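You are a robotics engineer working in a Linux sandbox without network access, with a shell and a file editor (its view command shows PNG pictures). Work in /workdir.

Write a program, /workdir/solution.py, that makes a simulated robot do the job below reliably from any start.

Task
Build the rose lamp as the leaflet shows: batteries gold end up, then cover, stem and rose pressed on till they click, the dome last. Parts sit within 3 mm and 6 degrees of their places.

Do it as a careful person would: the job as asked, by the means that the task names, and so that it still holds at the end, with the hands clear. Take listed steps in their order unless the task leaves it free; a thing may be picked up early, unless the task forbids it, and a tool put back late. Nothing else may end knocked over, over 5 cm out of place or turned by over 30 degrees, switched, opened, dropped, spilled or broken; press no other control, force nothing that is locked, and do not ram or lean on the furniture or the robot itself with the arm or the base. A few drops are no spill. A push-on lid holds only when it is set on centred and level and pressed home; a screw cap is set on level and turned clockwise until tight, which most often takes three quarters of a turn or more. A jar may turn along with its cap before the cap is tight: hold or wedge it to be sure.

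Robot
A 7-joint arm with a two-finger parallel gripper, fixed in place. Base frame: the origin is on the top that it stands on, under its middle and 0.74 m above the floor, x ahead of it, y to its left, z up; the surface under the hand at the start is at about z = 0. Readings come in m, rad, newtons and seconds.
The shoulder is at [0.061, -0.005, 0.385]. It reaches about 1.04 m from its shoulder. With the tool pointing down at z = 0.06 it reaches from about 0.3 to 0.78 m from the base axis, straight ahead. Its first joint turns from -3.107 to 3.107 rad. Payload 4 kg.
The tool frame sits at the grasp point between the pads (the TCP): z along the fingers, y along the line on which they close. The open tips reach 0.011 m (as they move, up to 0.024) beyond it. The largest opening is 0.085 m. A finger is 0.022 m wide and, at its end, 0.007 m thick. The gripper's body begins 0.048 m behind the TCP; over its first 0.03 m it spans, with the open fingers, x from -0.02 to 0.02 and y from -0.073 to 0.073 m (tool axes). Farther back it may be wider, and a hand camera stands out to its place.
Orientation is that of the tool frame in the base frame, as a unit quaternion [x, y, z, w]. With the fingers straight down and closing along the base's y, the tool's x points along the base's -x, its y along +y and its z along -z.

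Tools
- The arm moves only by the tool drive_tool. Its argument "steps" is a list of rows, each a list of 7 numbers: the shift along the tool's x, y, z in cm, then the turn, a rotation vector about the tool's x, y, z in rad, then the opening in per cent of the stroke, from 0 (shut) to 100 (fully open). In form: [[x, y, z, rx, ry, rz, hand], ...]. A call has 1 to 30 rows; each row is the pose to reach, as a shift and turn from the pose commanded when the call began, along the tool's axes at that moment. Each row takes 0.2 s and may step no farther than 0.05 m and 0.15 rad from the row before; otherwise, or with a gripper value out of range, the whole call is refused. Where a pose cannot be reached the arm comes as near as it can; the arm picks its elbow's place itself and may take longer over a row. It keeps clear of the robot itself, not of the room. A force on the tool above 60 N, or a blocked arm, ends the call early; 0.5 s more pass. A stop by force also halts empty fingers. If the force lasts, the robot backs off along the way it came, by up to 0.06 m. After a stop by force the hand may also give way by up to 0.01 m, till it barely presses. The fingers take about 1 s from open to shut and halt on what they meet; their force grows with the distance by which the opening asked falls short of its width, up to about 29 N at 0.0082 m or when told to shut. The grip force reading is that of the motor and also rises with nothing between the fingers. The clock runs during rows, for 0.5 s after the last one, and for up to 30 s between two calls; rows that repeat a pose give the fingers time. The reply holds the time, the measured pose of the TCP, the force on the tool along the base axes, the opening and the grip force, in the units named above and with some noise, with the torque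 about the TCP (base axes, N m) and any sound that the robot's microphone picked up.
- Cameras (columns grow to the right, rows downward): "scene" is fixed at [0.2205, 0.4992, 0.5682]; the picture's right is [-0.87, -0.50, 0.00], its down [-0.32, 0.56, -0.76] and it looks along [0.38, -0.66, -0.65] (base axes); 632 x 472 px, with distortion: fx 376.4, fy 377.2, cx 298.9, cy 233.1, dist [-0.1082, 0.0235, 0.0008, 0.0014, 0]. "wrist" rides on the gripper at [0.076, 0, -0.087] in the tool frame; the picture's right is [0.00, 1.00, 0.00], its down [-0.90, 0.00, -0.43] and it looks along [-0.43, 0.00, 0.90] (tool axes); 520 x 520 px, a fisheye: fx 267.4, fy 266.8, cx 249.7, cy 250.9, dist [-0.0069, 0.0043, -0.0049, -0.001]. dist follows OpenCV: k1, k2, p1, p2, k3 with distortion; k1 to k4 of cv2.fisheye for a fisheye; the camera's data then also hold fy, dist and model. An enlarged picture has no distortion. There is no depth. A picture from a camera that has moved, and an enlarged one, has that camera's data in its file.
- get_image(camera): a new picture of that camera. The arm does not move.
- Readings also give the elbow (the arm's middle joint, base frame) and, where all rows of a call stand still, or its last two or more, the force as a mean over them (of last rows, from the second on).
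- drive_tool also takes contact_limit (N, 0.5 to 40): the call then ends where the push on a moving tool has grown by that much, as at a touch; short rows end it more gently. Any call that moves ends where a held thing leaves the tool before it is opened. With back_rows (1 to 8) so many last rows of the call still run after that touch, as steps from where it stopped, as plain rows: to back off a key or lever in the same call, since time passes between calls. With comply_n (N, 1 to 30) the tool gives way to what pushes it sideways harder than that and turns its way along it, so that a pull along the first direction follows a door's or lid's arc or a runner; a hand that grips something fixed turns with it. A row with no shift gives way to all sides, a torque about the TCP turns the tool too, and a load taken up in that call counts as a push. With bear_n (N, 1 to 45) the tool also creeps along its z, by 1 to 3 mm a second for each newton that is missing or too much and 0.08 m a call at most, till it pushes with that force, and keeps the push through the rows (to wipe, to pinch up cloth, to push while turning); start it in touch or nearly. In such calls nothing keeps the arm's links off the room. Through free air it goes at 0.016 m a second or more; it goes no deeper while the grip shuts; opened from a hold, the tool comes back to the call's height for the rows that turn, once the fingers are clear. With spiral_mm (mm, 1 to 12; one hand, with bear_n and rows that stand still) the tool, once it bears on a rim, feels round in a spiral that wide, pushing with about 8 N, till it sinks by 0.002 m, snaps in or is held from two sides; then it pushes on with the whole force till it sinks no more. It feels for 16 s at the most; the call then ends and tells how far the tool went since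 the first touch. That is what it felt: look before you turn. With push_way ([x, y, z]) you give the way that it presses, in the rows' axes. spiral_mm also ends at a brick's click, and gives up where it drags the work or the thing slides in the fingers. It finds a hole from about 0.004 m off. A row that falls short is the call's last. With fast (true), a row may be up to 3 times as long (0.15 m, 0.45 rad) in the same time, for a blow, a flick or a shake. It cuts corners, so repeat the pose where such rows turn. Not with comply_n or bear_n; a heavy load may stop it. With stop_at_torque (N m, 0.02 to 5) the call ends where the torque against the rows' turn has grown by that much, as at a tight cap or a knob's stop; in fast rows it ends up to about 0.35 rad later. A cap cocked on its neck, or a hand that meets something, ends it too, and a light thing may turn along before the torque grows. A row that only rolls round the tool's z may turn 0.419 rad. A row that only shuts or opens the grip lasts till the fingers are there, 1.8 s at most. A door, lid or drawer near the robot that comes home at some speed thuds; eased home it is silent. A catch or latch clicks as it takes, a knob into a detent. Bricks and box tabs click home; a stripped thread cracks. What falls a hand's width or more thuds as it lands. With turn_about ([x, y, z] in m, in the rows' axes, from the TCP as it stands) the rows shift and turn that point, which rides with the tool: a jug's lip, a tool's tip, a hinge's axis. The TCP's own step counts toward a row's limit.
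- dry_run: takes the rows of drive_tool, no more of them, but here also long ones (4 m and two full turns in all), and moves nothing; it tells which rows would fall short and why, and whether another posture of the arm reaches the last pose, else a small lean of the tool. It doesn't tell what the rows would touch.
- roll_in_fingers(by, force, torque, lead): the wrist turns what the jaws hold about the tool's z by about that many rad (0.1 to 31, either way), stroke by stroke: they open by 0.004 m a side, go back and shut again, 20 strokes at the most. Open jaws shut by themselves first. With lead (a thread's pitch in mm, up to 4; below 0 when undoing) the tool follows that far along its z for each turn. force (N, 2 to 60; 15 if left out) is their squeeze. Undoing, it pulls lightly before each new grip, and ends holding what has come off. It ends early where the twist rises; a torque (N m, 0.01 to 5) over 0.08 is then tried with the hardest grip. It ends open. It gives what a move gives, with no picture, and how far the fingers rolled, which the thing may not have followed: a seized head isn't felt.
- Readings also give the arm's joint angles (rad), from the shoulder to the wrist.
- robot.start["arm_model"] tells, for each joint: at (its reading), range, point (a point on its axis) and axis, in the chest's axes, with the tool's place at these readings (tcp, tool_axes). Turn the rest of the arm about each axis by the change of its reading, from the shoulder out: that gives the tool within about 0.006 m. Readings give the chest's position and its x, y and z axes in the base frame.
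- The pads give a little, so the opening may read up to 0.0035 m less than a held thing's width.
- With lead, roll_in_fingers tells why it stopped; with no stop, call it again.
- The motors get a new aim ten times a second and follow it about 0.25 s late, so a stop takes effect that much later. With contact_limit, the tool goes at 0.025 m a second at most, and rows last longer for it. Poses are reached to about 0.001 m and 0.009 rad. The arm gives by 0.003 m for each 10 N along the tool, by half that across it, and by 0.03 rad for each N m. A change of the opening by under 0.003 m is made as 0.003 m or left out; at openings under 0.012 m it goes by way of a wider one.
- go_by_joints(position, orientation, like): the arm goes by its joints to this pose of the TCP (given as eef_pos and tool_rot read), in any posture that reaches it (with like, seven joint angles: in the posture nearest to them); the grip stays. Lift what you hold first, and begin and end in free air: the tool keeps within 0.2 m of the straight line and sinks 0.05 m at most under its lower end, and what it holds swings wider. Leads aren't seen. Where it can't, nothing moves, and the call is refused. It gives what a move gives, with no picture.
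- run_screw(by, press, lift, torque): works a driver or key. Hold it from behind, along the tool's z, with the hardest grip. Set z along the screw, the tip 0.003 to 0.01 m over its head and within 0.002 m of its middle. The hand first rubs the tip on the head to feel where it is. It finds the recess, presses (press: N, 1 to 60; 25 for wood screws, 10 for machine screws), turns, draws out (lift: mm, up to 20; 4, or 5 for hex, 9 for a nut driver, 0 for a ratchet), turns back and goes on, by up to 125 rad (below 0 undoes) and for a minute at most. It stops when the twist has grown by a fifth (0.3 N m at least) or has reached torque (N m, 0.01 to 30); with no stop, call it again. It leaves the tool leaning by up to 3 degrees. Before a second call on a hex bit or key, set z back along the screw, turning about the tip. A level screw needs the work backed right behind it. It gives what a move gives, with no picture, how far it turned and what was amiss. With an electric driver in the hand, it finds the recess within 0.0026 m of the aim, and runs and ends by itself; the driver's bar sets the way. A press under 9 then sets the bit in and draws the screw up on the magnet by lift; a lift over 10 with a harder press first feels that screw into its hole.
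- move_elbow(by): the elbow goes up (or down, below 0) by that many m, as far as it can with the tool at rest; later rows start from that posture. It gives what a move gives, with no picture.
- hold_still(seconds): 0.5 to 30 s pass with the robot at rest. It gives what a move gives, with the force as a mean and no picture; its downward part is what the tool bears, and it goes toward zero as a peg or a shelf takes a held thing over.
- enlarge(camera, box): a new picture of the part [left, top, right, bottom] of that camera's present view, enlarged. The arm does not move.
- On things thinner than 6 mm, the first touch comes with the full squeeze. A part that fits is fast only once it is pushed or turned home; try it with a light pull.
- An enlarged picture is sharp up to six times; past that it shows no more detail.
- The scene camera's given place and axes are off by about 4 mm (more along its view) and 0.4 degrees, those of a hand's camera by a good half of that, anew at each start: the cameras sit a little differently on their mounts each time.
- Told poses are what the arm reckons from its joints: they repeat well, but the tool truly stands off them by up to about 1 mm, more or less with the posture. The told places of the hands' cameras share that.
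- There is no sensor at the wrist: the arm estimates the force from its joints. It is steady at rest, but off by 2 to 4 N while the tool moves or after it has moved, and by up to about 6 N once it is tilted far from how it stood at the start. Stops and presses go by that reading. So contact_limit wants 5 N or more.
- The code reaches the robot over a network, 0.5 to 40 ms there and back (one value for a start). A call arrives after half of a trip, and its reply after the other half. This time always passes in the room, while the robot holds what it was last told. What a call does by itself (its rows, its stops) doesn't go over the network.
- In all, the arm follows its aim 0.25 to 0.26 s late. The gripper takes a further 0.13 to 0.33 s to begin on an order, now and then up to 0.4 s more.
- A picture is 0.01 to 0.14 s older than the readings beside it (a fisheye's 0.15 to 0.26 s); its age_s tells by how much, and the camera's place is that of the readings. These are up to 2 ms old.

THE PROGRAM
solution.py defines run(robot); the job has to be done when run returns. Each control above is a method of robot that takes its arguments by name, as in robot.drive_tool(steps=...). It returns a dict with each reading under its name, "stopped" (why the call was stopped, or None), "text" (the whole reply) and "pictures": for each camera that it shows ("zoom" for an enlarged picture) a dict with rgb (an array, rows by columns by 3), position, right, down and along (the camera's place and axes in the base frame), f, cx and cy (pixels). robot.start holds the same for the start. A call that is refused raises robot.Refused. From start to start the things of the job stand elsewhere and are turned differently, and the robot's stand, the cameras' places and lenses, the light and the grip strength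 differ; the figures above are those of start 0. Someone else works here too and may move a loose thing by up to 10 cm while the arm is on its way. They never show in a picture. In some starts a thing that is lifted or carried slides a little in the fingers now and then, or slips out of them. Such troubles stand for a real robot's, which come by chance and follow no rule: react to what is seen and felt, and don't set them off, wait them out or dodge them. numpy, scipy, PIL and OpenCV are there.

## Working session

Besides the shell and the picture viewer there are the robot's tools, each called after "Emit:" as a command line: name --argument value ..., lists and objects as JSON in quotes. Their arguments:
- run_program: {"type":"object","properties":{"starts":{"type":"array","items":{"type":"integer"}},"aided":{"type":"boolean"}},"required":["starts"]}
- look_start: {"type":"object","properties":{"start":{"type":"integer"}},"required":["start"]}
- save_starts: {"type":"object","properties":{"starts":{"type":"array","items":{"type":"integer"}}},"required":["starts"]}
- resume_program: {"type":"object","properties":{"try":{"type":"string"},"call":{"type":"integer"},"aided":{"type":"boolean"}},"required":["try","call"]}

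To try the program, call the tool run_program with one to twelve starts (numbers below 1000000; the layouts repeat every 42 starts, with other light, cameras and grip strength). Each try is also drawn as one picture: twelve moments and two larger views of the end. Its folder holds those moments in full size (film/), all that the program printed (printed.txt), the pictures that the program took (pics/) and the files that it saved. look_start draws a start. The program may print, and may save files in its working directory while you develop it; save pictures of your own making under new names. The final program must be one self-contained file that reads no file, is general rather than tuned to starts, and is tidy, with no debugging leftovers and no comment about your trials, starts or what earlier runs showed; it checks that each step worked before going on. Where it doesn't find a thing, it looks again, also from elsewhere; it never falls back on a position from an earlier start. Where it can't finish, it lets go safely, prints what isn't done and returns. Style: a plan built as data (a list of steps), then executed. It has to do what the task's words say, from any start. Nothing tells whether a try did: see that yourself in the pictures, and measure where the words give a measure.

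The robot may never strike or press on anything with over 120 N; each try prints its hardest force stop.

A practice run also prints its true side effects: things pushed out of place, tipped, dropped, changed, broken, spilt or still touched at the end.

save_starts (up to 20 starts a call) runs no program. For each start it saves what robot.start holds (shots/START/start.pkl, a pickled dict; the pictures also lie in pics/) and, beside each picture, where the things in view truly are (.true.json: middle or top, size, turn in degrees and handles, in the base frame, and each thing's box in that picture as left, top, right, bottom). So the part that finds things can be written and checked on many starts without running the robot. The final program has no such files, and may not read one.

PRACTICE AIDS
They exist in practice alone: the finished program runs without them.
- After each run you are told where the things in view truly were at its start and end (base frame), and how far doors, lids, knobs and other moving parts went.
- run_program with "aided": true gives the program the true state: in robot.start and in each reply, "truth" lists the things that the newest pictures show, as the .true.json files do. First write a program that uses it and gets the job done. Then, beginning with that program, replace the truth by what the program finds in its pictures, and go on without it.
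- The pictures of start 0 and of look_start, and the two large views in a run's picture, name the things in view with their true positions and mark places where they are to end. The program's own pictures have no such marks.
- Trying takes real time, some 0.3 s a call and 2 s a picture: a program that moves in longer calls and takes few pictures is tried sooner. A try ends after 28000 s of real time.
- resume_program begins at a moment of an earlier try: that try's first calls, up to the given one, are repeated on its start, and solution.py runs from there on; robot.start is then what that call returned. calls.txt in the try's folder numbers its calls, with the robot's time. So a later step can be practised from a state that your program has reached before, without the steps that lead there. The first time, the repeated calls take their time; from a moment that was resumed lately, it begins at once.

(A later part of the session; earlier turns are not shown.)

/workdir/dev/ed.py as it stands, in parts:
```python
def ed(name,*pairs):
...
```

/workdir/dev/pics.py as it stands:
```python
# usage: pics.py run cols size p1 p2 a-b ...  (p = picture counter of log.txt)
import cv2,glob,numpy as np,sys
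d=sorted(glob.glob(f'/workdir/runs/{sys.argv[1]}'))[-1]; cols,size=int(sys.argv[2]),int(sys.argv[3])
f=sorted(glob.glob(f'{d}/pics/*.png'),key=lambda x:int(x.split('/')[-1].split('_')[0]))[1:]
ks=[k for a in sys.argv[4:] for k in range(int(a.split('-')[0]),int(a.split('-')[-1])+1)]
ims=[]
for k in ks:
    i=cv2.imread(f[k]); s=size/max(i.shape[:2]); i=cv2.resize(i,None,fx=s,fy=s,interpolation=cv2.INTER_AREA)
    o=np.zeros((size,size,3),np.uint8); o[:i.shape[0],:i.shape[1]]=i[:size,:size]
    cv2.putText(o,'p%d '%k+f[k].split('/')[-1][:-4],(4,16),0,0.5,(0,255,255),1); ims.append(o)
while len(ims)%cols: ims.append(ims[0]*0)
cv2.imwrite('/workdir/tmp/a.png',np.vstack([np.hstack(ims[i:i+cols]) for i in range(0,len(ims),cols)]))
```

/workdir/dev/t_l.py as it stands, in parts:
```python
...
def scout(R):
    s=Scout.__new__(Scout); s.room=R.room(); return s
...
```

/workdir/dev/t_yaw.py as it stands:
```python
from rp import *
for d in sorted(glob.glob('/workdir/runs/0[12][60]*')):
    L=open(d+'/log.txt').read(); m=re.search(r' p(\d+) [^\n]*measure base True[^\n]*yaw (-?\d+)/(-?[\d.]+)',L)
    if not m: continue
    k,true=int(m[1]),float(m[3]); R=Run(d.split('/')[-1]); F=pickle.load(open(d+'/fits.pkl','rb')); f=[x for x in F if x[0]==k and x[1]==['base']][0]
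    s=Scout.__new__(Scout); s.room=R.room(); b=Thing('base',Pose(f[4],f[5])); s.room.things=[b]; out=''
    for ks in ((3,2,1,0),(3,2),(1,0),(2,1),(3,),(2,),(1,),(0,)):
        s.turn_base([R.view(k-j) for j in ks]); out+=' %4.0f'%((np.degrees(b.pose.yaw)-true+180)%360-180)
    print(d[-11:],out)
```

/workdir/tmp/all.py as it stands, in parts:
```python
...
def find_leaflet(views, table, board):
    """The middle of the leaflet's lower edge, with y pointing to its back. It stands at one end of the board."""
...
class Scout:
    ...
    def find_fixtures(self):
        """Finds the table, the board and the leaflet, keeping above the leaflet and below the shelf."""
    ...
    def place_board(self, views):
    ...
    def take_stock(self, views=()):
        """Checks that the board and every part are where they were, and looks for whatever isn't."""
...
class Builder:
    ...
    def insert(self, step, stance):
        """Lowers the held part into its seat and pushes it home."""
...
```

```bash
cd /workdir && cat src/j_job.py dev/hooks.py dev/drop.py dev/sum.sh dev/lg.sh
```

```text
# ---------------------------------------------------------------- the job

# gates:  the heights above its seat at which the part's foot passes into something narrow
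# forces: the pushes (N) that are tried in turn to bring it home
Step = namedtuple("Step", "title part seat gates forces clicks")

PLAN = [
    *[Step("stand battery %d in its well, gold end up" % (k + 1), "battery", Pose(well + 0.006 * UP), (0.034,), (7,), False)
      for k, well in enumerate(WELLS)],
    Step("press the cover on", "cover", Pose(FELT * UP), (0.023, 0.006), (16, 20, 24), True),
    Step("press the stem on", "stem", Pose(0.060 * UP), (0.011,), (14, 18, 22), True),
    *[Step("push leaf %d into its slot" % (k + 1), "leaf", Pose(slot + 0.022 * UP), (0.012,), (9, 12), False)
      for k, slot in enumerate(SLOTS)],
    Step("press the rose on", "rose", Pose(0.093 * UP), (0.011,), (14, 18, 22), True),
    Step("set the dome over it all", "dome", Pose(0.027 * UP), (0.108, 0.007), (5,), False),
]


class Builder:
    """Carries out the steps of the plan."""

    def __init__(self, robot):
        self.scout = Scout(robot)
        self.arm, self.eye, self.room = self.scout.arm, self.scout.eye, self.scout.room
        self.first_hold = None  # the held part's pose in the tool's axes, as it was picked up

    def seat(self, step):
        if self.room.base is None:
            raise Trouble("the base is not to be found")
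        return self.room.base.pose @ step.seat

    def fetch(self, step):
        """Picks up a part for a step or, where it can't be got at, the part that is in the way."""
        room, seat = self.room, self.seat(step)

        def effort(thing):
            away = np.linalg.norm((thing.centre - seat.p)[:2])
            if away < 0.07:
                return away
            move = Planner(room, thing).move(thing.pose, seat)
            return 1 + move.cost if move else np.inf

        if not room.loose(step.part):
            raise Trouble("no %s is to be found" % step.part)
        thing = min(room.loose(step.part), key=effort)
        near = [other for other in room.things if other.seat is None and other is not thing
                and np.linalg.norm(other.centre - thing.centre) < other.radius + thing.radius + 0.03]
        if not all(self.scout.measure(other) for other in [other for other in near if not other.views] + [thing]):
            raise Trouble("a part is no longer where it was")
        for slack in (0.0, 0.0015, 0.003):
            move = Planner(room, thing, slack=slack).next_move(seat)
            if move:
                return self.pick(thing, move)
            for other in near:
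                if other.name not in ("base", "leaf") and Planner(room, thing, other, slack).next_move(seat):
                    move = Planner(room, other, slack=slack).next_move(None)
                    if move:
                        return self.pick(other, move)
        raise Trouble("the %s can't be got at" % step.part)

    def pick(self, thing, move):
        arm, room, scout = self.arm, self.room, self.scout
        hold = move.stance.tool.inv() @ thing.pose
        thing.misses += 1
        scout.travel(move.stance.tool.raised(HOP))
        arm.grip(move.stance.opening)
        view = self.eye.zoom(thing.centre, thing.radius + 0.015)
        if not scout.is_there(thing, view):
            raise Trouble("the %s is no longer where it was" % thing.name)
        scout.refit(thing, thing.views + [view], 0.003)
        tool = thing.pose @ hold.inv()
        arm.settle(tool.raised(HOP - 0.01))
        arm.feel(tool, 7, 0.002)
        if arm.pose.p[2] > tool.p[2] + 0.002:
            raise Trouble("the fingers met something beside the %s" % thing.name)
        miss = arm.pose.inv() @ tool
        width = arm.grip(0.0)
        if not max(0.001, move.grasp.width - 0.005) < width < move.grasp.width + 0.004:
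            arm.grip(move.stance.opening)
            raise Trouble("the fingers did not shut on the %s" % thing.name)
        hold = Pose(miss.p * [1, 0, 1], rot_y(turn_of(miss.R)[1])) @ hold
        room.held, room.grasp = thing, Grasp(hold.inv(), move.grasp.width, 0.0)
        self.first_hold, thing.misses, arm.clicked = hold, 0, False
        arm.follow(room.ascent(arm.pose, arm.pose.p[2] + HOP, 0.005)[1:])

    def check_hold(self):
        """Looks how the part sits in the fingers, where it may have slid or turned."""
        room, tool = self.room, self.arm.pose
        thing = room.held
        held = tool @ room.grasp.tool.inv()
        view = self.eye.zoom(held.at([0, 0, min(thing.length / 2, 0.025)]), min(thing.radius, 0.055) + 0.012)
        pads = tool @ Pose([0, 0, tip_reach(room.grasp.width) - 0.008])
        starts = [pads @ Pose([0, 0, 0], rot_y(turn)) @ pads.inv() @ held.raised(-slide)
                  for slide, turn in product((0.0, 0.006), (0.0, 0.2, -0.2, 0.45, -0.45))]
        leeway = [0.001, 0.0003, 0.001, 0.005, 0.02, 0.005]
        fits = [fit_outline(thing.kind.shape, start, [view], leeway, pads, 0.004, room.screens(thing))
                for start in [tool @ self.first_hold] + starts]
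        thing.pose = max(fits, key=lambda fit: fit[1] + 0.25 * (fit is fits[0]))[0]
        room.grasp = room.grasp._replace(tool=thing.pose.inv() @ tool)

    def tool_for(self, target, near):
        """The tool pose, close to a given one, that brings the held part to a target."""
        hold = self.room.grasp.tool.inv()
        R = swing((near @ hold).axis, target.axis) @ near.R
        if self.room.held.name == "leaf":
            R = rot_z(wrap(2 * (target.yaw - Pose(UP, R @ hold.R).yaw)) / 2) @ R
        return Pose(target.p - R @ hold.p, R)

    def line_up(self, step, tool):
        """Looks at the base and the held part together. Gives the tool's pose with the part in its seat."""
        room, scout = self.room, self.scout
        before = room.base.pose
        self.check_hold()
        share = scout.refit(room.base, [scout.masked(self.eye.zoom(before.at(FELT * UP), 0.07))], 0.004)
        if share < 0.3 or np.linalg.norm(room.base.pose.p - before.p) > 0.004:
            room.set_base(before)
            scout.measure(room.base)
            raise Trouble("the base is no longer where it was")
        # Seen from low down, a shift along the line of sight can't be told from a change of height.
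        sight = unit(before.p - self.arm.pose.at(CAMERA.p)) * [1, 1, 0]
        room.set_base(room.base.pose.moved(-sight * (sight @ (room.base.pose.p - before.p))))
        goal = self.tool_for(self.seat(step), tool)
        if np.linalg.norm(goal.p - tool.p) > 0.005 or angle_between(goal.axis, tool.axis) > 0.08:
            raise Trouble("the %s has slid in the fingers" % step.part)
        return goal

    def hover(self, step, tool, gate):
        """Brings the held part's foot to just above a gate. Gives the tool's pose with the part in its seat."""
        arm, room = self.arm, self.room
        if arm.feel(tool.raised(gate + 0.004), 7, 0.002):
            early = arm.pose.p[2] - tool.p[2] - gate
            if early < 0.012:
                self.first_hold = arm.pose.inv() @ (arm.pose @ room.grasp.tool.inv()).raised(-early)
                room.grasp = room.grasp._replace(tool=self.first_hold.inv())
            raise Trouble("the %s touched down early" % step.part)
        tool = self.line_up(step, tool)
        arm.settle(tool.raised(gate + 0.003))
        return tool

    def insert(self, step, stance):
        """Lowers the held part into its seat and pushes it home."""
        arm = self.arm
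        self.scout.travel(stance.tool.raised(step.gates[0] + 0.02))
        tool = self.line_up(step, stance.tool)
        for gate in step.gates:
            tool = self.hover(step, tool, gate)
        entered = tool.p[2] + np.clip(step.gates[-1] - 0.0035, 0.0025, 0.012)
        arm.clicked = False
        arm.feel(tool.raised(-0.001), 9, 0.001)
        for force in step.forces:
            if not arm.clicked and arm.pose.p[2] > entered:
                arm.bear(step.forces[0], spiral_mm=4)
            if not arm.clicked:
                arm.bear(force)
            if not step.clicks and arm.pose.p[2] < tool.p[2] + 0.001:
                break
        if not arm.clicked and arm.pose.p[2] > max(entered, tool.p[2] + 0.004):
            self.room.base.views = []
            raise Trouble("the %s does not go in" % step.part)

    def release(self, opening):
        arm, room = self.arm, self.room
        room.held.pose = arm.pose @ room.grasp.tool.inv()
        room.held.misses = 0
        room.held = room.grasp = None
        arm.grip(opening)
        self.back_off()

    def back_off(self):
        """Goes straight up from the work and narrows the empty fingers."""
        arm = self.arm
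        if arm.pose.p[2] < 0.25:
            arm.follow(self.room.ascent(arm.pose, arm.pose.p[2] + HOP, 0.01)[1:])
        if self.room.held is None:
            arm.asked = NARROW

    def put_down(self, move):
        arm, thing = self.arm, self.room.held
        tool = move.stance.tool
        self.scout.travel(tool.raised(HOP))
        self.check_hold()
        tool = self.tool_for(move.end, tool)
        arm.feel(tool.raised(0.006), 7, 0.003) or arm.feel(tool.raised(-0.002), 5, 0.0007)
        self.release(move.stance.opening)
        thing.pose, thing.floor, thing.views = move.end, 0.0, []

    def press_down(self, step, thing):
        """Presses on a part's top with the shut fingers till it clicks."""
        arm = self.arm
        top = Grasp(Pose([0, 0, thing.length + tip_reach(0)], aim(0)), 0.0, 0.0)
        stance = Planner(self.room, thing).stance(top, self.seat(step))
        if stance:
            self.scout.travel(stance.tool.raised(0.025))
            arm.grip(0.0)
            arm.feel(stance.tool.raised(-0.002), 9, 0.001)
            for force in (*step.forces, 30):
                if not arm.clicked:
                    arm.bear(force)
            self.back_off()

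    def inspect(self, step, thing, count=2):
        """Looks how a part sits. Gives how far it is beside its seat, how far above it, and its tilt."""
        room, scout = self.room, self.scout
        thing.pose = self.seat(step)
        views = scout.close_views(thing, thing.middle if thing.kind.sockets else thing.centre, thing.radius + 0.015, count)
        if not views:
            raise Trouble("the %s can't be seen from anywhere" % thing.name)
        scout.refit(room.base, [self.eye.zoom(room.base.centre, 0.075)], 0.004)
        seat = self.seat(step)
        leeway = [0.002, 0.002, 0.003, 0.04, 0.04, 0.04 if thing.name == "leaf" else 1e-4]
        fits = [fit_outline(thing.kind.shape, start, views, leeway, start, 0.006, room.screens(thing))
                for start in (seat, seat.raised(step.gates[-1] / 2))]
        thing.pose, share = max(fits, key=lambda fit: fit[1] + 0.1 * (fit is fits[0]))
        off = thing.centre - seat.at([0, 0, thing.length / 2])
        return (np.hypot(*off[:2]), off[2], angle_between(thing.pose.axis, UP)) if share > 0.18 else (np.inf,) * 3

    def deliver(self, step):
        """Takes the held part to its seat or, for a new grasp, to the table."""
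        room = self.room
        thing = room.held
        seat = self.seat(step) if thing.name == step.part else None
        planner = Planner(room, thing, slack=0.002)
        thing.misses += 1
        move = thing.misses > 4 and planner.next_move(None) or planner.next_move(seat)
        if move is None:
            raise Trouble("there is no place for the %s as it is held" % thing.name)
        if move.end is not seat:
            return self.put_down(move)
        self.insert(step, move.stance)
        thing.seat = step.seat
        self.release(move.stance.opening)

    def confirm(self, step, thing):
        """Makes sure that a part sits within 3 mm and 6 degrees of its place and, if it has to, that it has clicked."""
        for count in (2, 4):
            beside, above, tilt = self.inspect(step, thing, count)
            if step.clicks and not self.arm.clicked and beside < 0.006 and tilt < rad(15):
                self.press_down(step, thing)
                beside, above, tilt = self.inspect(step, thing, count)
            if (step.clicks and self.arm.clicked) or (np.hypot(beside, above) < 0.003 and tilt < rad(6)):
                thing.pose = self.seat(step)
                return
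        thing.seat, thing.floor, thing.views = None, max(thing.kind.sockets, default=0.0), []
        raise Trouble("the %s does not sit right" % thing.name)

    def recover(self, step):
        """After a mishap: finds out whether the hand still holds its part, and gets clear of the work.
        A part that was lost right over its seat is looked for there first."""
        arm, room, thing = self.arm, self.room, self.room.held
        arm.now = arm.robot.hold_still(seconds=1.0)
        if thing and arm.opening < room.grasp.width / 2:
            room.held = room.grasp = None
            if thing.name == step.part and room.base and np.linalg.norm((thing.pose.p - self.seat(step).p)[:2]) < 0.01:
                thing.seat, thing.pose = step.seat, self.seat(step)
            else:
                room.things.remove(thing)
        self.back_off()

    def perform(self, step):
        room = self.room
        for _ in range(20):
            if self.scout.searches > 2:
                raise Trouble("the %s is not to be found" % " and the ".join(filter(room.missing, KIT)))
            try:
                placed = [thing for thing in room.things if thing.seat is step.seat]
                if placed:
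                    return self.confirm(step, placed[0])
                if room.base and not room.base.views:
                    self.scout.measure(room.base)
                if room.held is None or room.base is None:
                    self.scout.take_stock()
                if room.held is None:
                    self.fetch(step)
                self.deliver(step)
            except (Trouble, self.arm.robot.Refused) as trouble:
                print("%s: %s" % (step.title, trouble))
                self.recover(step)
        raise Trouble("it failed too often")

    def let_go(self):
        """Puts down what is still held and takes the hand well clear."""
        arm, room = self.arm, self.room
        if room.held:
            move = Planner(room, room.held, slack=0.003).next_move(None)
            if move:
                self.put_down(move)
        if arm.pose.p[2] < 0.25:
            arm.follow(room.ascent(arm.pose, 0.25)[1:])


def run(robot):
    builder, to_do = Builder(robot), list(PLAN)
    try:
        builder.scout.take_stock(builder.scout.find_fixtures())
        while to_do:
            builder.perform(to_do[0])
            print("Done:", to_do.pop(0).title)
    except (Trouble, robot.Refused) as trouble:
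        print("Stopped: %s. Not done: %s." % (trouble, "; ".join(step.title for step in to_do)))
    try:
        builder.let_go()
    except (Trouble, robot.Refused) as trouble:
        print("The hand could not get clear: %s." % trouble)

# ---- development hooks
import time, traceback, pickle, os
np.set_printoptions(precision=1,suppress=True,linewidth=170)
NAMES={'base':'lamp base','dome':'lamp dome','cover':'battery cover','rose':'lamp rose','leaf':'leaf pick','battery':'battery','stem':'light stem'}
LOG=open('log.txt','w'); G={'truth':[],'n':0,'t0':time.time(),'pics':0}
def log(*a): print('[%d p%d %.0f/%.0fs]'%(G['n'],G['pics'],G.get('t',0),time.time()-G['t0']),*a,file=LOG,flush=True)
def err(th):
    c=[t for t in G['truth'] if t['name']==NAMES[th.name]]
    if not c: return ''
    t=min(c,key=lambda t:np.linalg.norm(th.centre-t['centre']))
    return 'err%s tilt %.0f/%s yaw %.0f/%s'%(1000*(th.centre-t['centre']),np.degrees(angle_between(th.pose.axis,UP)),t['tilt'],np.degrees(th.pose.yaw if abs(th.pose.axis[2])>.7 else np.arctan2(*th.pose.axis[1::-1])),t['yaw'])
class Spy:
    def __init__(s,r): s.r=r; s.start=r.start; s.Refused=r.Refused; G['truth']=r.start.get('truth',[])
    def __getattr__(s,n):
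        f=getattr(s.r,n)
        def g(**k):
            r=f(**k); G['n']+=1; G['t']=r.get('t',G.get('t'))
            if r.get('pictures'): G['pics']+=1
            if r.get('pictures') and 'truth' in r: G['truth']=r['truth']
            if 'elbow' in r and 'arm' in G:
                ch=G['arm'].chain; q=np.array(r['joint angles']); G['stray']=max(G.get('stray',0),ch.stray(q)*(G['n']>12)); R=G['room']
                if R.leaflet: G['gap']=min(G.get('gap',1),Solids(R.fixtures()[-1:]).gap(np.linspace(ch.elbow(q),ch.pose(q).p-ch.hand*ch.pose(q).axis,9)).min())
            o={a:b for a,b in k.items() if a not in('steps','push_way')}
            if n=='drive_tool' and (o or r['stopped'] or r.get('heard')):
                if 'contact_limit' not in o or r['stopped'] or r.get('heard'):
                    log('     ',n,o,'p',1000*np.array(r['eef_pos']),'F',r['contact_force'],'op %.1f'%(1000*r['opening']),(r['stopped'] or '').split(':',1)[-1].split(';')[0].replace('the force on the tool changed by as much as was asked','touch'),r.get('heard') or '')
            return r
        return g
def hook(cls,name,after=None,before=None):
    f=getattr(cls,name)
    def g(self,*a,**k):
        b=before(self,*a,**k) if before else None
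        r=f(self,*a,**k)
        if after: after(self,r,b,*a,**k)
        return r
    setattr(cls,name,g)
_fit=fit_outline
def fit_outline(shape,pose,views,*a,**k):
    p,s=_fit(shape,pose,views,*a,**k); G['share']=s; G['fit']=(pose,p); G.setdefault('fits',[]).append((G['pics'],[n for n in KIT if KIT[n].shape is shape],pose.p,pose.R,p.p,p.R,s,len(views),views[0].mount.copy())); return p,s
def st(s,room): return 'c%.1f lean %.0f roll %.0f ease %.2f op %.0f'%(s.cost,np.degrees(angle_between(s.tool.axis,-UP)),np.degrees(s.tool.R[2,1]),room.chain.ease(s.tool),1000*s.opening)
def moved(): a,b=G['fit']; return 'share %.2f moved %s rot %s'%(G['share'],1000*(b.p-a.p),np.degrees(turn_of(b.R@a.R.T)))
hook(Scout,'measure',lambda s,r,b,th: log('  measure',th.name,r,'floor',th.floor,'share %.2f'%G.get('share',0),err(th),1000*s.eye.mount if th.name=='base' else ''))
hook(Scout,'find_missing',lambda s,r,b,v: log('  found',len(v),[t.name+str(np.round(1000*t.centre).astype(int)) for t in s.room.things if t not in b],'missing',[n for n in KIT if s.room.missing(n)]),lambda s,v:list(s.room.things))
hook(Scout,'place_board',lambda s,r,b,v: log('  board',len(v),moved()))
hook(Scout,'find_fixtures',lambda s,r,b: log('fixtures',1000*s.room.board.p,np.degrees(s.room.board.yaw),1000*(s.room.board.inv()@s.room.leaflet).p))
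hook(Builder,'pick',lambda s,r,b,th,m: log('  picked: last look',moved(),'op %.1f'%(1000*s.arm.opening),'g',s.arm.now['grip_force']),lambda s,th,m: log('  pick',th.name,'w%.0f'%(1000*m.grasp.width),st(m.stance,s.room),'to',1000*m.end.p))
hook(Builder,'check_hold',lambda s,r,b: log('   hold share %.2f'%G['fits'][-11][6],'best %.2f'%max(f[6] for f in G['fits'][-11:]),'moved',1000*(s.room.grasp.tool.inv().p-b.p),'rot',np.degrees(turn_of(s.room.grasp.tool.inv().R@b.R.T)),err(s.room.held)),lambda s:s.room.grasp.tool.inv())
hook(Builder,'line_up',lambda s,r,b,step,tool: (G.update(tool=r),log('   base',moved(),err(s.room.base))))
hook(Builder,'insert',lambda s,r,b,step,x: log('  inserted',s.arm.clicked,'left',1000*(s.arm.pose.p-G['tool'].p),'F',s.arm.now['contact_force']),lambda s,step,x: log('  insert',st(x,s.room)))
hook(Builder,'put_down',None,lambda s,m: log('  put down',st(m.stance,s.room),1000*m.end.p,m.end.axis))
hook(Builder,'inspect',lambda s,r,b,step,th,c=2: log('  seated %.1f %.1f %.1f'%(1000*r[0],1000*r[1],np.degrees(r[2])),'shares %.2f %.2f'%(G['fits'][-2][6],G['fits'][-1][6]),err(th)))
hook(Builder,'recover',None,lambda s,step: log('TROUBLE',sys.exc_info()[1]))
hook(Builder,'perform',None,lambda s,step: log('STEP',step.title))
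def true_of(th):
    c=[t for t in G['truth'] if t['name']==NAMES[th.name]]
    return min(c,key=lambda t:np.linalg.norm(th.centre-t['centre'])) if c else None
def side(s,r,b):
    th=s.room.held; t=true_of(th); T=s.arm.pose
    if t:
        d=1000*(np.array(t['centre'])-(T@s.first_hold).at([0,0,th.length/2]))@T.R; a=np.degrees(angle_between((T@s.first_hold).axis,UP))-t['tilt']
        if np.linalg.norm(d)>2.2 or abs(a)>2.5: log('   DRIFT',th.name,d,'%.0f'%a)
    if SIDE and th.misses<3:
        v=View(s.arm.robot.start['pictures']['scene']); k=G['pics']; c=v.pixels(th.pose.p); h=50
        c=np.clip(c,h,v.size-1-h); s.arm.robot.enlarge(camera='scene',box=[int(x) for x in (*(c-h),*(c+h))])
        G.setdefault('side',[]).append(dict(k=k,name=th.name,tool=(T.p,T.R),hold=(s.first_hold.p,s.first_hold.R),truth=t,mount=s.eye.mount.copy(),op=s.arm.opening,w=s.room.grasp.width,things=[(x.name,x.pose.p,x.pose.R) for x in s.room.things if x is not th]))
SIDE=False
hook(Builder,'check_hold',side)
hook(Arm,'__init__',lambda s,r,b,robot: G.update(arm=s))
hook(Room,'__init__',lambda s,r,b,c: G.update(room=s))
import sys, builtins
def print(*a,**k):
    if 'file' in k or not str(a[0]).startswith('Done'): builtins.print(*a,**k)
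_run=run
def run(robot):
    try: _run(Spy(robot))
    finally:
        log('end stray %.3f'%G.get('stray',0),'shelf %.3f'%G.get('gap',0)); pickle.dump(G.get('side'),open('side.pkl','wb')); pickle.dump(G.get('fits'),open('fits.pkl','wb'))

# ---- test: drop things on purpose
DROPS={'leaf':2,'cover':1,'battery':1}
_deliver=Builder.deliver
def deliver(s,step):
    th=s.room.held
    if DROPS.get(th.name,0)>0 and abs(th.pose.axis[2])>0.9 and th.name not in G.setdefault('dropped',{}).get(id(step),[]):
        G['dropped'][id(step)]=[th.name]; DROPS[th.name]-=1
        spot=s.room.free_spots(th)[0]; T=s.arm.pose
        goal=Pose(spot+(T.p[2]+0.02)*UP,T.R@rot_y(0.5 if th.name!='cover' else -1.0)); s.scout.travel(goal); s.arm.grip(0.08); s.arm.grip(0.0); log('DROPPED',th.name); raise Trouble('dropped')
    return _deliver(s,step)
Builder.deliver=deliver
SIDE=False
#!/bin/sh
# sum.sh RUNPREFIX : troubles, drifts, spirals and the end of each try
for d in runs/$1*; do echo "${d#runs/}: $(grep -c spiral $d/log.txt) spirals, $(tail -1 $d/log.txt)"; grep "TROUBLE\|DROPPED\|put down" $d/log.txt | cut -c1-130; grep DRIFT $d/log.txt | awk '!s[$5]++' | cut -c1-80; done
#!/bin/sh
# lg.sh run from to : compact log
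sed -n "$2,$3p" runs/$1/log.txt | sed 's/ rot \[[^]]*\]//; s/drive_tool //; s/ floor 0.0//' | grep -v "   board\|^\[[0-9 p/s]*\]   board" | cut -c1-${4:-150}
```

```bash
cd /workdir && cat build.sh dev/ed.py && sed -i "s#glob.glob('/workdir/runs/0\[12\]\[60\]\*')#glob.glob('/workdir/runs/016*')+glob.glob('/workdir/runs/020*')#" dev/t_yaw.py && ./build.sh dev/hooks.py && cd dev && timeout 560 python3 t_yaw.py
```

```text
#!/bin/bash
cd /workdir; cat src/*.py "$@" > solution.py; python3 -m py_compile solution.py
def ed(name,*pairs):
    import glob
    p=glob.glob(f'/workdir/src/{name}_*.py')[0] if len(name)==1 else name; s=open(p).read()
    for a,b in zip(pairs[::2],pairs[1::2]):
        if isinstance(a,tuple):
            i=s.index(a[0]); j=s.index(a[1],i) if a[1] else len(s); s=s[:i]+b+s[j:]
        else:
            assert s.count(a)==1,(s.count(a),a); s=s.replace(a,b)
    open(p,'w').write(s)
016_start10     1   -1    1   -1   11   -1   -1    1
016_start11    -2   -2   -2   -2   -2   -2   -2   -4
016_start12     1    5   -3   -1    7  179   -1   -3
016_start13    -0   -0    2   -0  -16    2   -0    4
016_start14    -3    1   -5   -3 -117 -179   -5   -7
016_start15     4    4    2    6   -0    8    4   -0
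016_start16     2    6    2    4   -2    6    2   -2
/016_start4    -1   -1   -3   -1    5   -5   -1   -9
/016_start5     0   -2    0   -2  -20   -2    0    0
/016_start6     3    3    3    1    3    1    1    5
/016_start7     2    2    2    2   -4    2   -4 -112
/016_start9     3    1    3    1   -3  -21   -1    9
020_start11     0    0   -2    0    0    0    0   -4
020_start16     2    8    2    2   10    4    2   -0
020_start17     1   -1    3    3   -5    1    3    3
020_start18    -3  -11   -1   -5  -23  -11   -1   -3
020_start19    -1    1   -1    1  127 -103    1   -7
020_start21     0  -22    0    0 -132  -22    0  -12
020_start22    -2 -106   -4    2   -8  136    0  100
020_start24     0    2    0    0    6    0    0  104
020_start25     2    8    2    2    8    2    0    8
020_start26     2   -0    2   -0   -4    2   -0    2
020_start27     2   -2    6    2   -2    2  122   10
020_start29     2    2    0    0  104    0    0    4
```

```bash
cd /workdir && cat > tmp/e.py <<'EOF'
import sys; sys.path.insert(0,'/workdir/dev')
from ed import ed
ed('i',"4 if first else 2 + min(thing.misses, 2))","count)",
"""        before, fresh = thing.pose, not thing.views
""","""        before, fresh = thing.pose, not thing.views
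        count = 4 if thing.name == "base" else 2 + min(thing.misses, 2)
""",
"""            room.leaflet, other = find_leaflet(views, room.table, room.board)
            if min(score, other) > 0.55:
                self.place_board(views)
                return views
""","""            leaflet, other = find_leaflet(views, room.table, room.board)
            if min(score, other) > 0.55:
                room.leaflet = leaflet
                self.place_board(views)
                return views
        self.searches += 1
""",
"""    def take_stock(self, views=()):
        \"\"\"Checks that the board and every part are where they were, and looks for whatever isn't.\"\"\"
        room = self.room
""","""    def take_stock(self):
        \"\"\"Checks that the board and every part are where they were, and looks for whatever isn't.\"\"\"
        room = self.room
        views = [] if room.leaflet else self.find_fixtures()
""")
ed('j',"        builder.scout.take_stock(builder.scout.find_fixtures())\n","")
EOF
python3 tmp/e.py && grep -n "stem" runs/020_start25/log.txt | head -60 | cut -c1-170
```

```text
6:[78 p17 124/173s]   found 7 ['base[484  12  20]', 'cover[684  95  36]', 'rose[581 204  38]', 'leaf[708 218  42]', 'leaf[666 174  42]', 'battery[562 332  25]', 'battery[
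76:[419 p94 629/563s] STEP press the stem on
78:[437 p98 658/584s]   measure stem True floor 0.0 share 0.79 err[ 0.3 -0.5  0. ] tilt 90/91 yaw 119/119.0 
79:[437 p98 658/616s]   pick stem w12 c1.3 lean 31 roll -10 ease 0.21 op 28 to [484.5  11.8  60. ]
85:[471 p105 723/649s]   found 6 ['stem[817 184   6]'] missing []
86:[481 p107 740/661s]   measure stem True floor 0.0 share 0.75 err[-0.1 -0.2  0. ] tilt 90/91 yaw 147/-84.0 
87:[481 p107 740/709s] TROUBLE the stem can't be got at
90:[506 p113 808/741s]   measure stem True floor 0.0 share 0.79 err[-0.  -0.1  0. ] tilt 90/91 yaw 147/-84.0 
91:[506 p113 808/781s]   pick stem w44 c2.4 lean 20 roll 0 ease 0.29 op 51 to [471.  330.9   6. ]
92:[513 p114 848/794s] TROUBLE the fingers met something beside the stem
96:[552 p123 909/832s]   measure stem True floor 0.0 share 0.66 err[-0.3 -0.   0. ] tilt 90/91 yaw 148/-84.0 
97:[552 p123 909/866s]   pick stem w44 c1.8 lean 20 roll 0 ease 0.28 op 60 to [471.  330.9   6. ]
104:[604 p132 1028/933s]   measure stem True floor 0.0 share 0.68 err[ 0.3 -0.8  0. ] tilt 90/91 yaw 120/-148.0 
105:[604 p132 1028/933s]   pick stem w12 c0.8 lean 50 roll -0 ease 0.53 op 28 to [484.5  11.8  60. ]
```

```bash
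cd /workdir && dev/lg.sh 020_start25 76 112 170; ls runs/020_start25; python3 dev/pics.py 020_start25 4 400 105-107 112-114 122-124
```

```text
[419 p94 629/563s] STEP press the stem on
[437 p98 658/584s]   measure stem True share 0.79 err[ 0.3 -0.5  0. ] tilt 90/91 yaw 119/119.0 
[437 p98 658/616s]   pick stem w12 c1.3 lean 31 roll -10 ease 0.21 op 28 to [484.5  11.8  60. ]
[450 p99 697/630s]   picked: last look share 0.74 moved [ 0.1  0.  -0. ] op 11.7 g 29.8
[450 p99 697/630s]   insert c1.1 lean 60 roll -0 ease 0.81 op 28
[451 p99 700/631s]       {} p [743.4 221.8 130.5] F [1.8, 1.5, -1.2] op 0.0  the held thing left the tool thud
[451 p99 700/631s] TROUBLE the part slipped out of the fingers
[471 p105 723/649s]   found 6 ['stem[817 184   6]'] missing []
[481 p107 740/661s]   measure stem True share 0.75 err[-0.1 -0.2  0. ] tilt 90/91 yaw 147/-84.0 
[481 p107 740/709s] TROUBLE the stem can't be got at
[497 p111 791/731s]   measure dome True share 0.45 err[ 0.3 -0.1 -0.5] tilt 0/0 yaw 0/-137.0 
[506 p113 808/741s]   measure stem True share 0.79 err[-0.  -0.1  0. ] tilt 90/91 yaw 147/-84.0 
[506 p113 808/781s]   pick stem w44 c2.4 lean 20 roll 0 ease 0.29 op 51 to [471.  330.9   6. ]
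[513 p114 848/794s] TROUBLE the fingers met something beside the stem
[530 p118 872/810s]   measure leaf True18 share 0.77 err[-0.1 -0.5 -0. ] tilt 0/0 yaw 45/-136.0 
[539 p120 888/819s]   measure dome True share 0.54 err[ 0.3 -0.1 -0.5] tilt 0/0 yaw -0/-137.0 
[552 p123 909/832s]   measure stem True share 0.66 err[-0.3 -0.   0. ] tilt 90/91 yaw 148/-84.0 
[552 p123 909/866s]   pick stem w44 c1.8 lean 20 roll 0 ease 0.28 op 60 to [471.  330.9   6. ]
[569 p124 962/885s]   picked: last look share 0.59 moved [0.1 0.1 0. ] op 43.9 g 29.0
[569 p124 962/894s]   put down c0.1 lean 10 roll -0 ease 0.75 op 60 [471.  330.9   6. ] [-0.5  0.9  0. ]
[572 p125 974/901s]    hold share 0.89 best 0.91 moved [1.  0.1 0.5] err[-0.  -0.  -1.5] tilt 90/91 yaw 120/-148.0
[574 p125 981/905s]       {'contact_limit': 5} p [467.1 354.4  23.6] F [0.0, 0.4, 0.2] op 43.9  touch 
[595 p130 1012/924s]   measure dome True share 0.56 err[ 0.5  0.  -0.5] tilt 0/0 yaw 0/-137.0 
[604 p132 1028/933s]   measure stem True share 0.68 err[ 0.3 -0.8  0. ] tilt 90/91 yaw 120/-148.0 
[604 p132 1028/933s]   pick stem w12 c0.8 lean 50 roll -0 ease 0.53 op 28 to [484.5  11.8  60. ]
[618 p133 1050/944s]   picked: last look share 0.72 moved [ 0.  -0.1  0. ] op 11.7 g 29.4
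[618 p133 1050/944s]   insert c0.5 lean 40 roll -0 ease 0.89 op 28
[624 p134 1058/950s]    hold share 0.52 best 0.52 moved [1.  0.6 0.8] err[0.4 1.4 0.3] tilt 0/0 yaw -98/-71.0
[626 p135 1059/952s]    base share 0.80 moved [-0.6 -1.2  0. ] err[-0.  -0.8  0. ] tilt 0/0 yaw 154/154.0
[629 p136 1062/956s]    hold share 0.47 best 0.54 moved [-0.3 -0.   0.1] err[-0.   1.  -0.2] tilt 0/0 yaw -97/-70.0
[631 p137 1064/958s]    base share 0.77 moved [-0.2 -0.4 -0. ] err[-0.2 -1.   0. ] tilt 0/0 yaw 154/154.0
[633 p137 1068/961s]       {'contact_limit': 9} p [486.4  30.4 105.4] F [1.5, 0.6, -0.8] op 11.7  touch 
calls.txt
film
film.png
fits.pkl
log.txt
pics
printed.txt
side.pkl
solution.py
```

View /workdir/tmp/a.png

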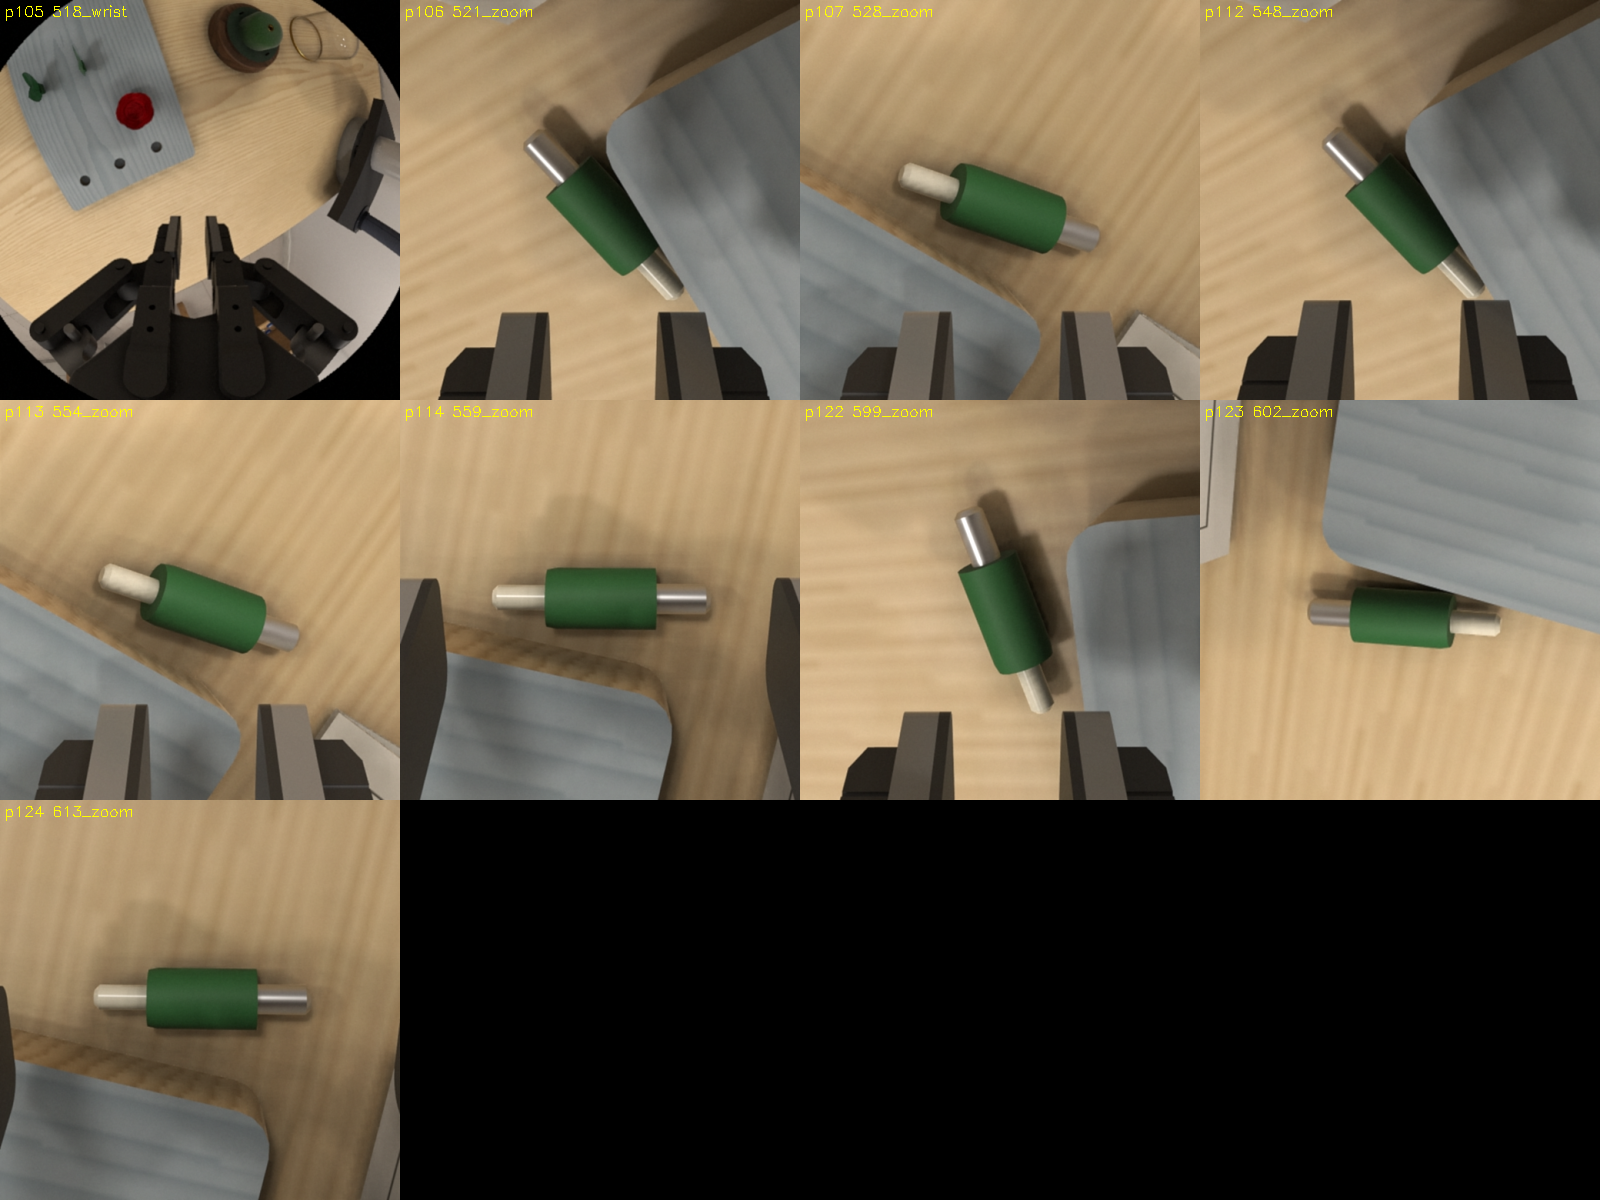

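```bash
cd /workdir && ./build.sh dev/hooks.py && rm -rf tmp/src_021 && cp -r src tmp/src_021
```

```text
(no output)
```

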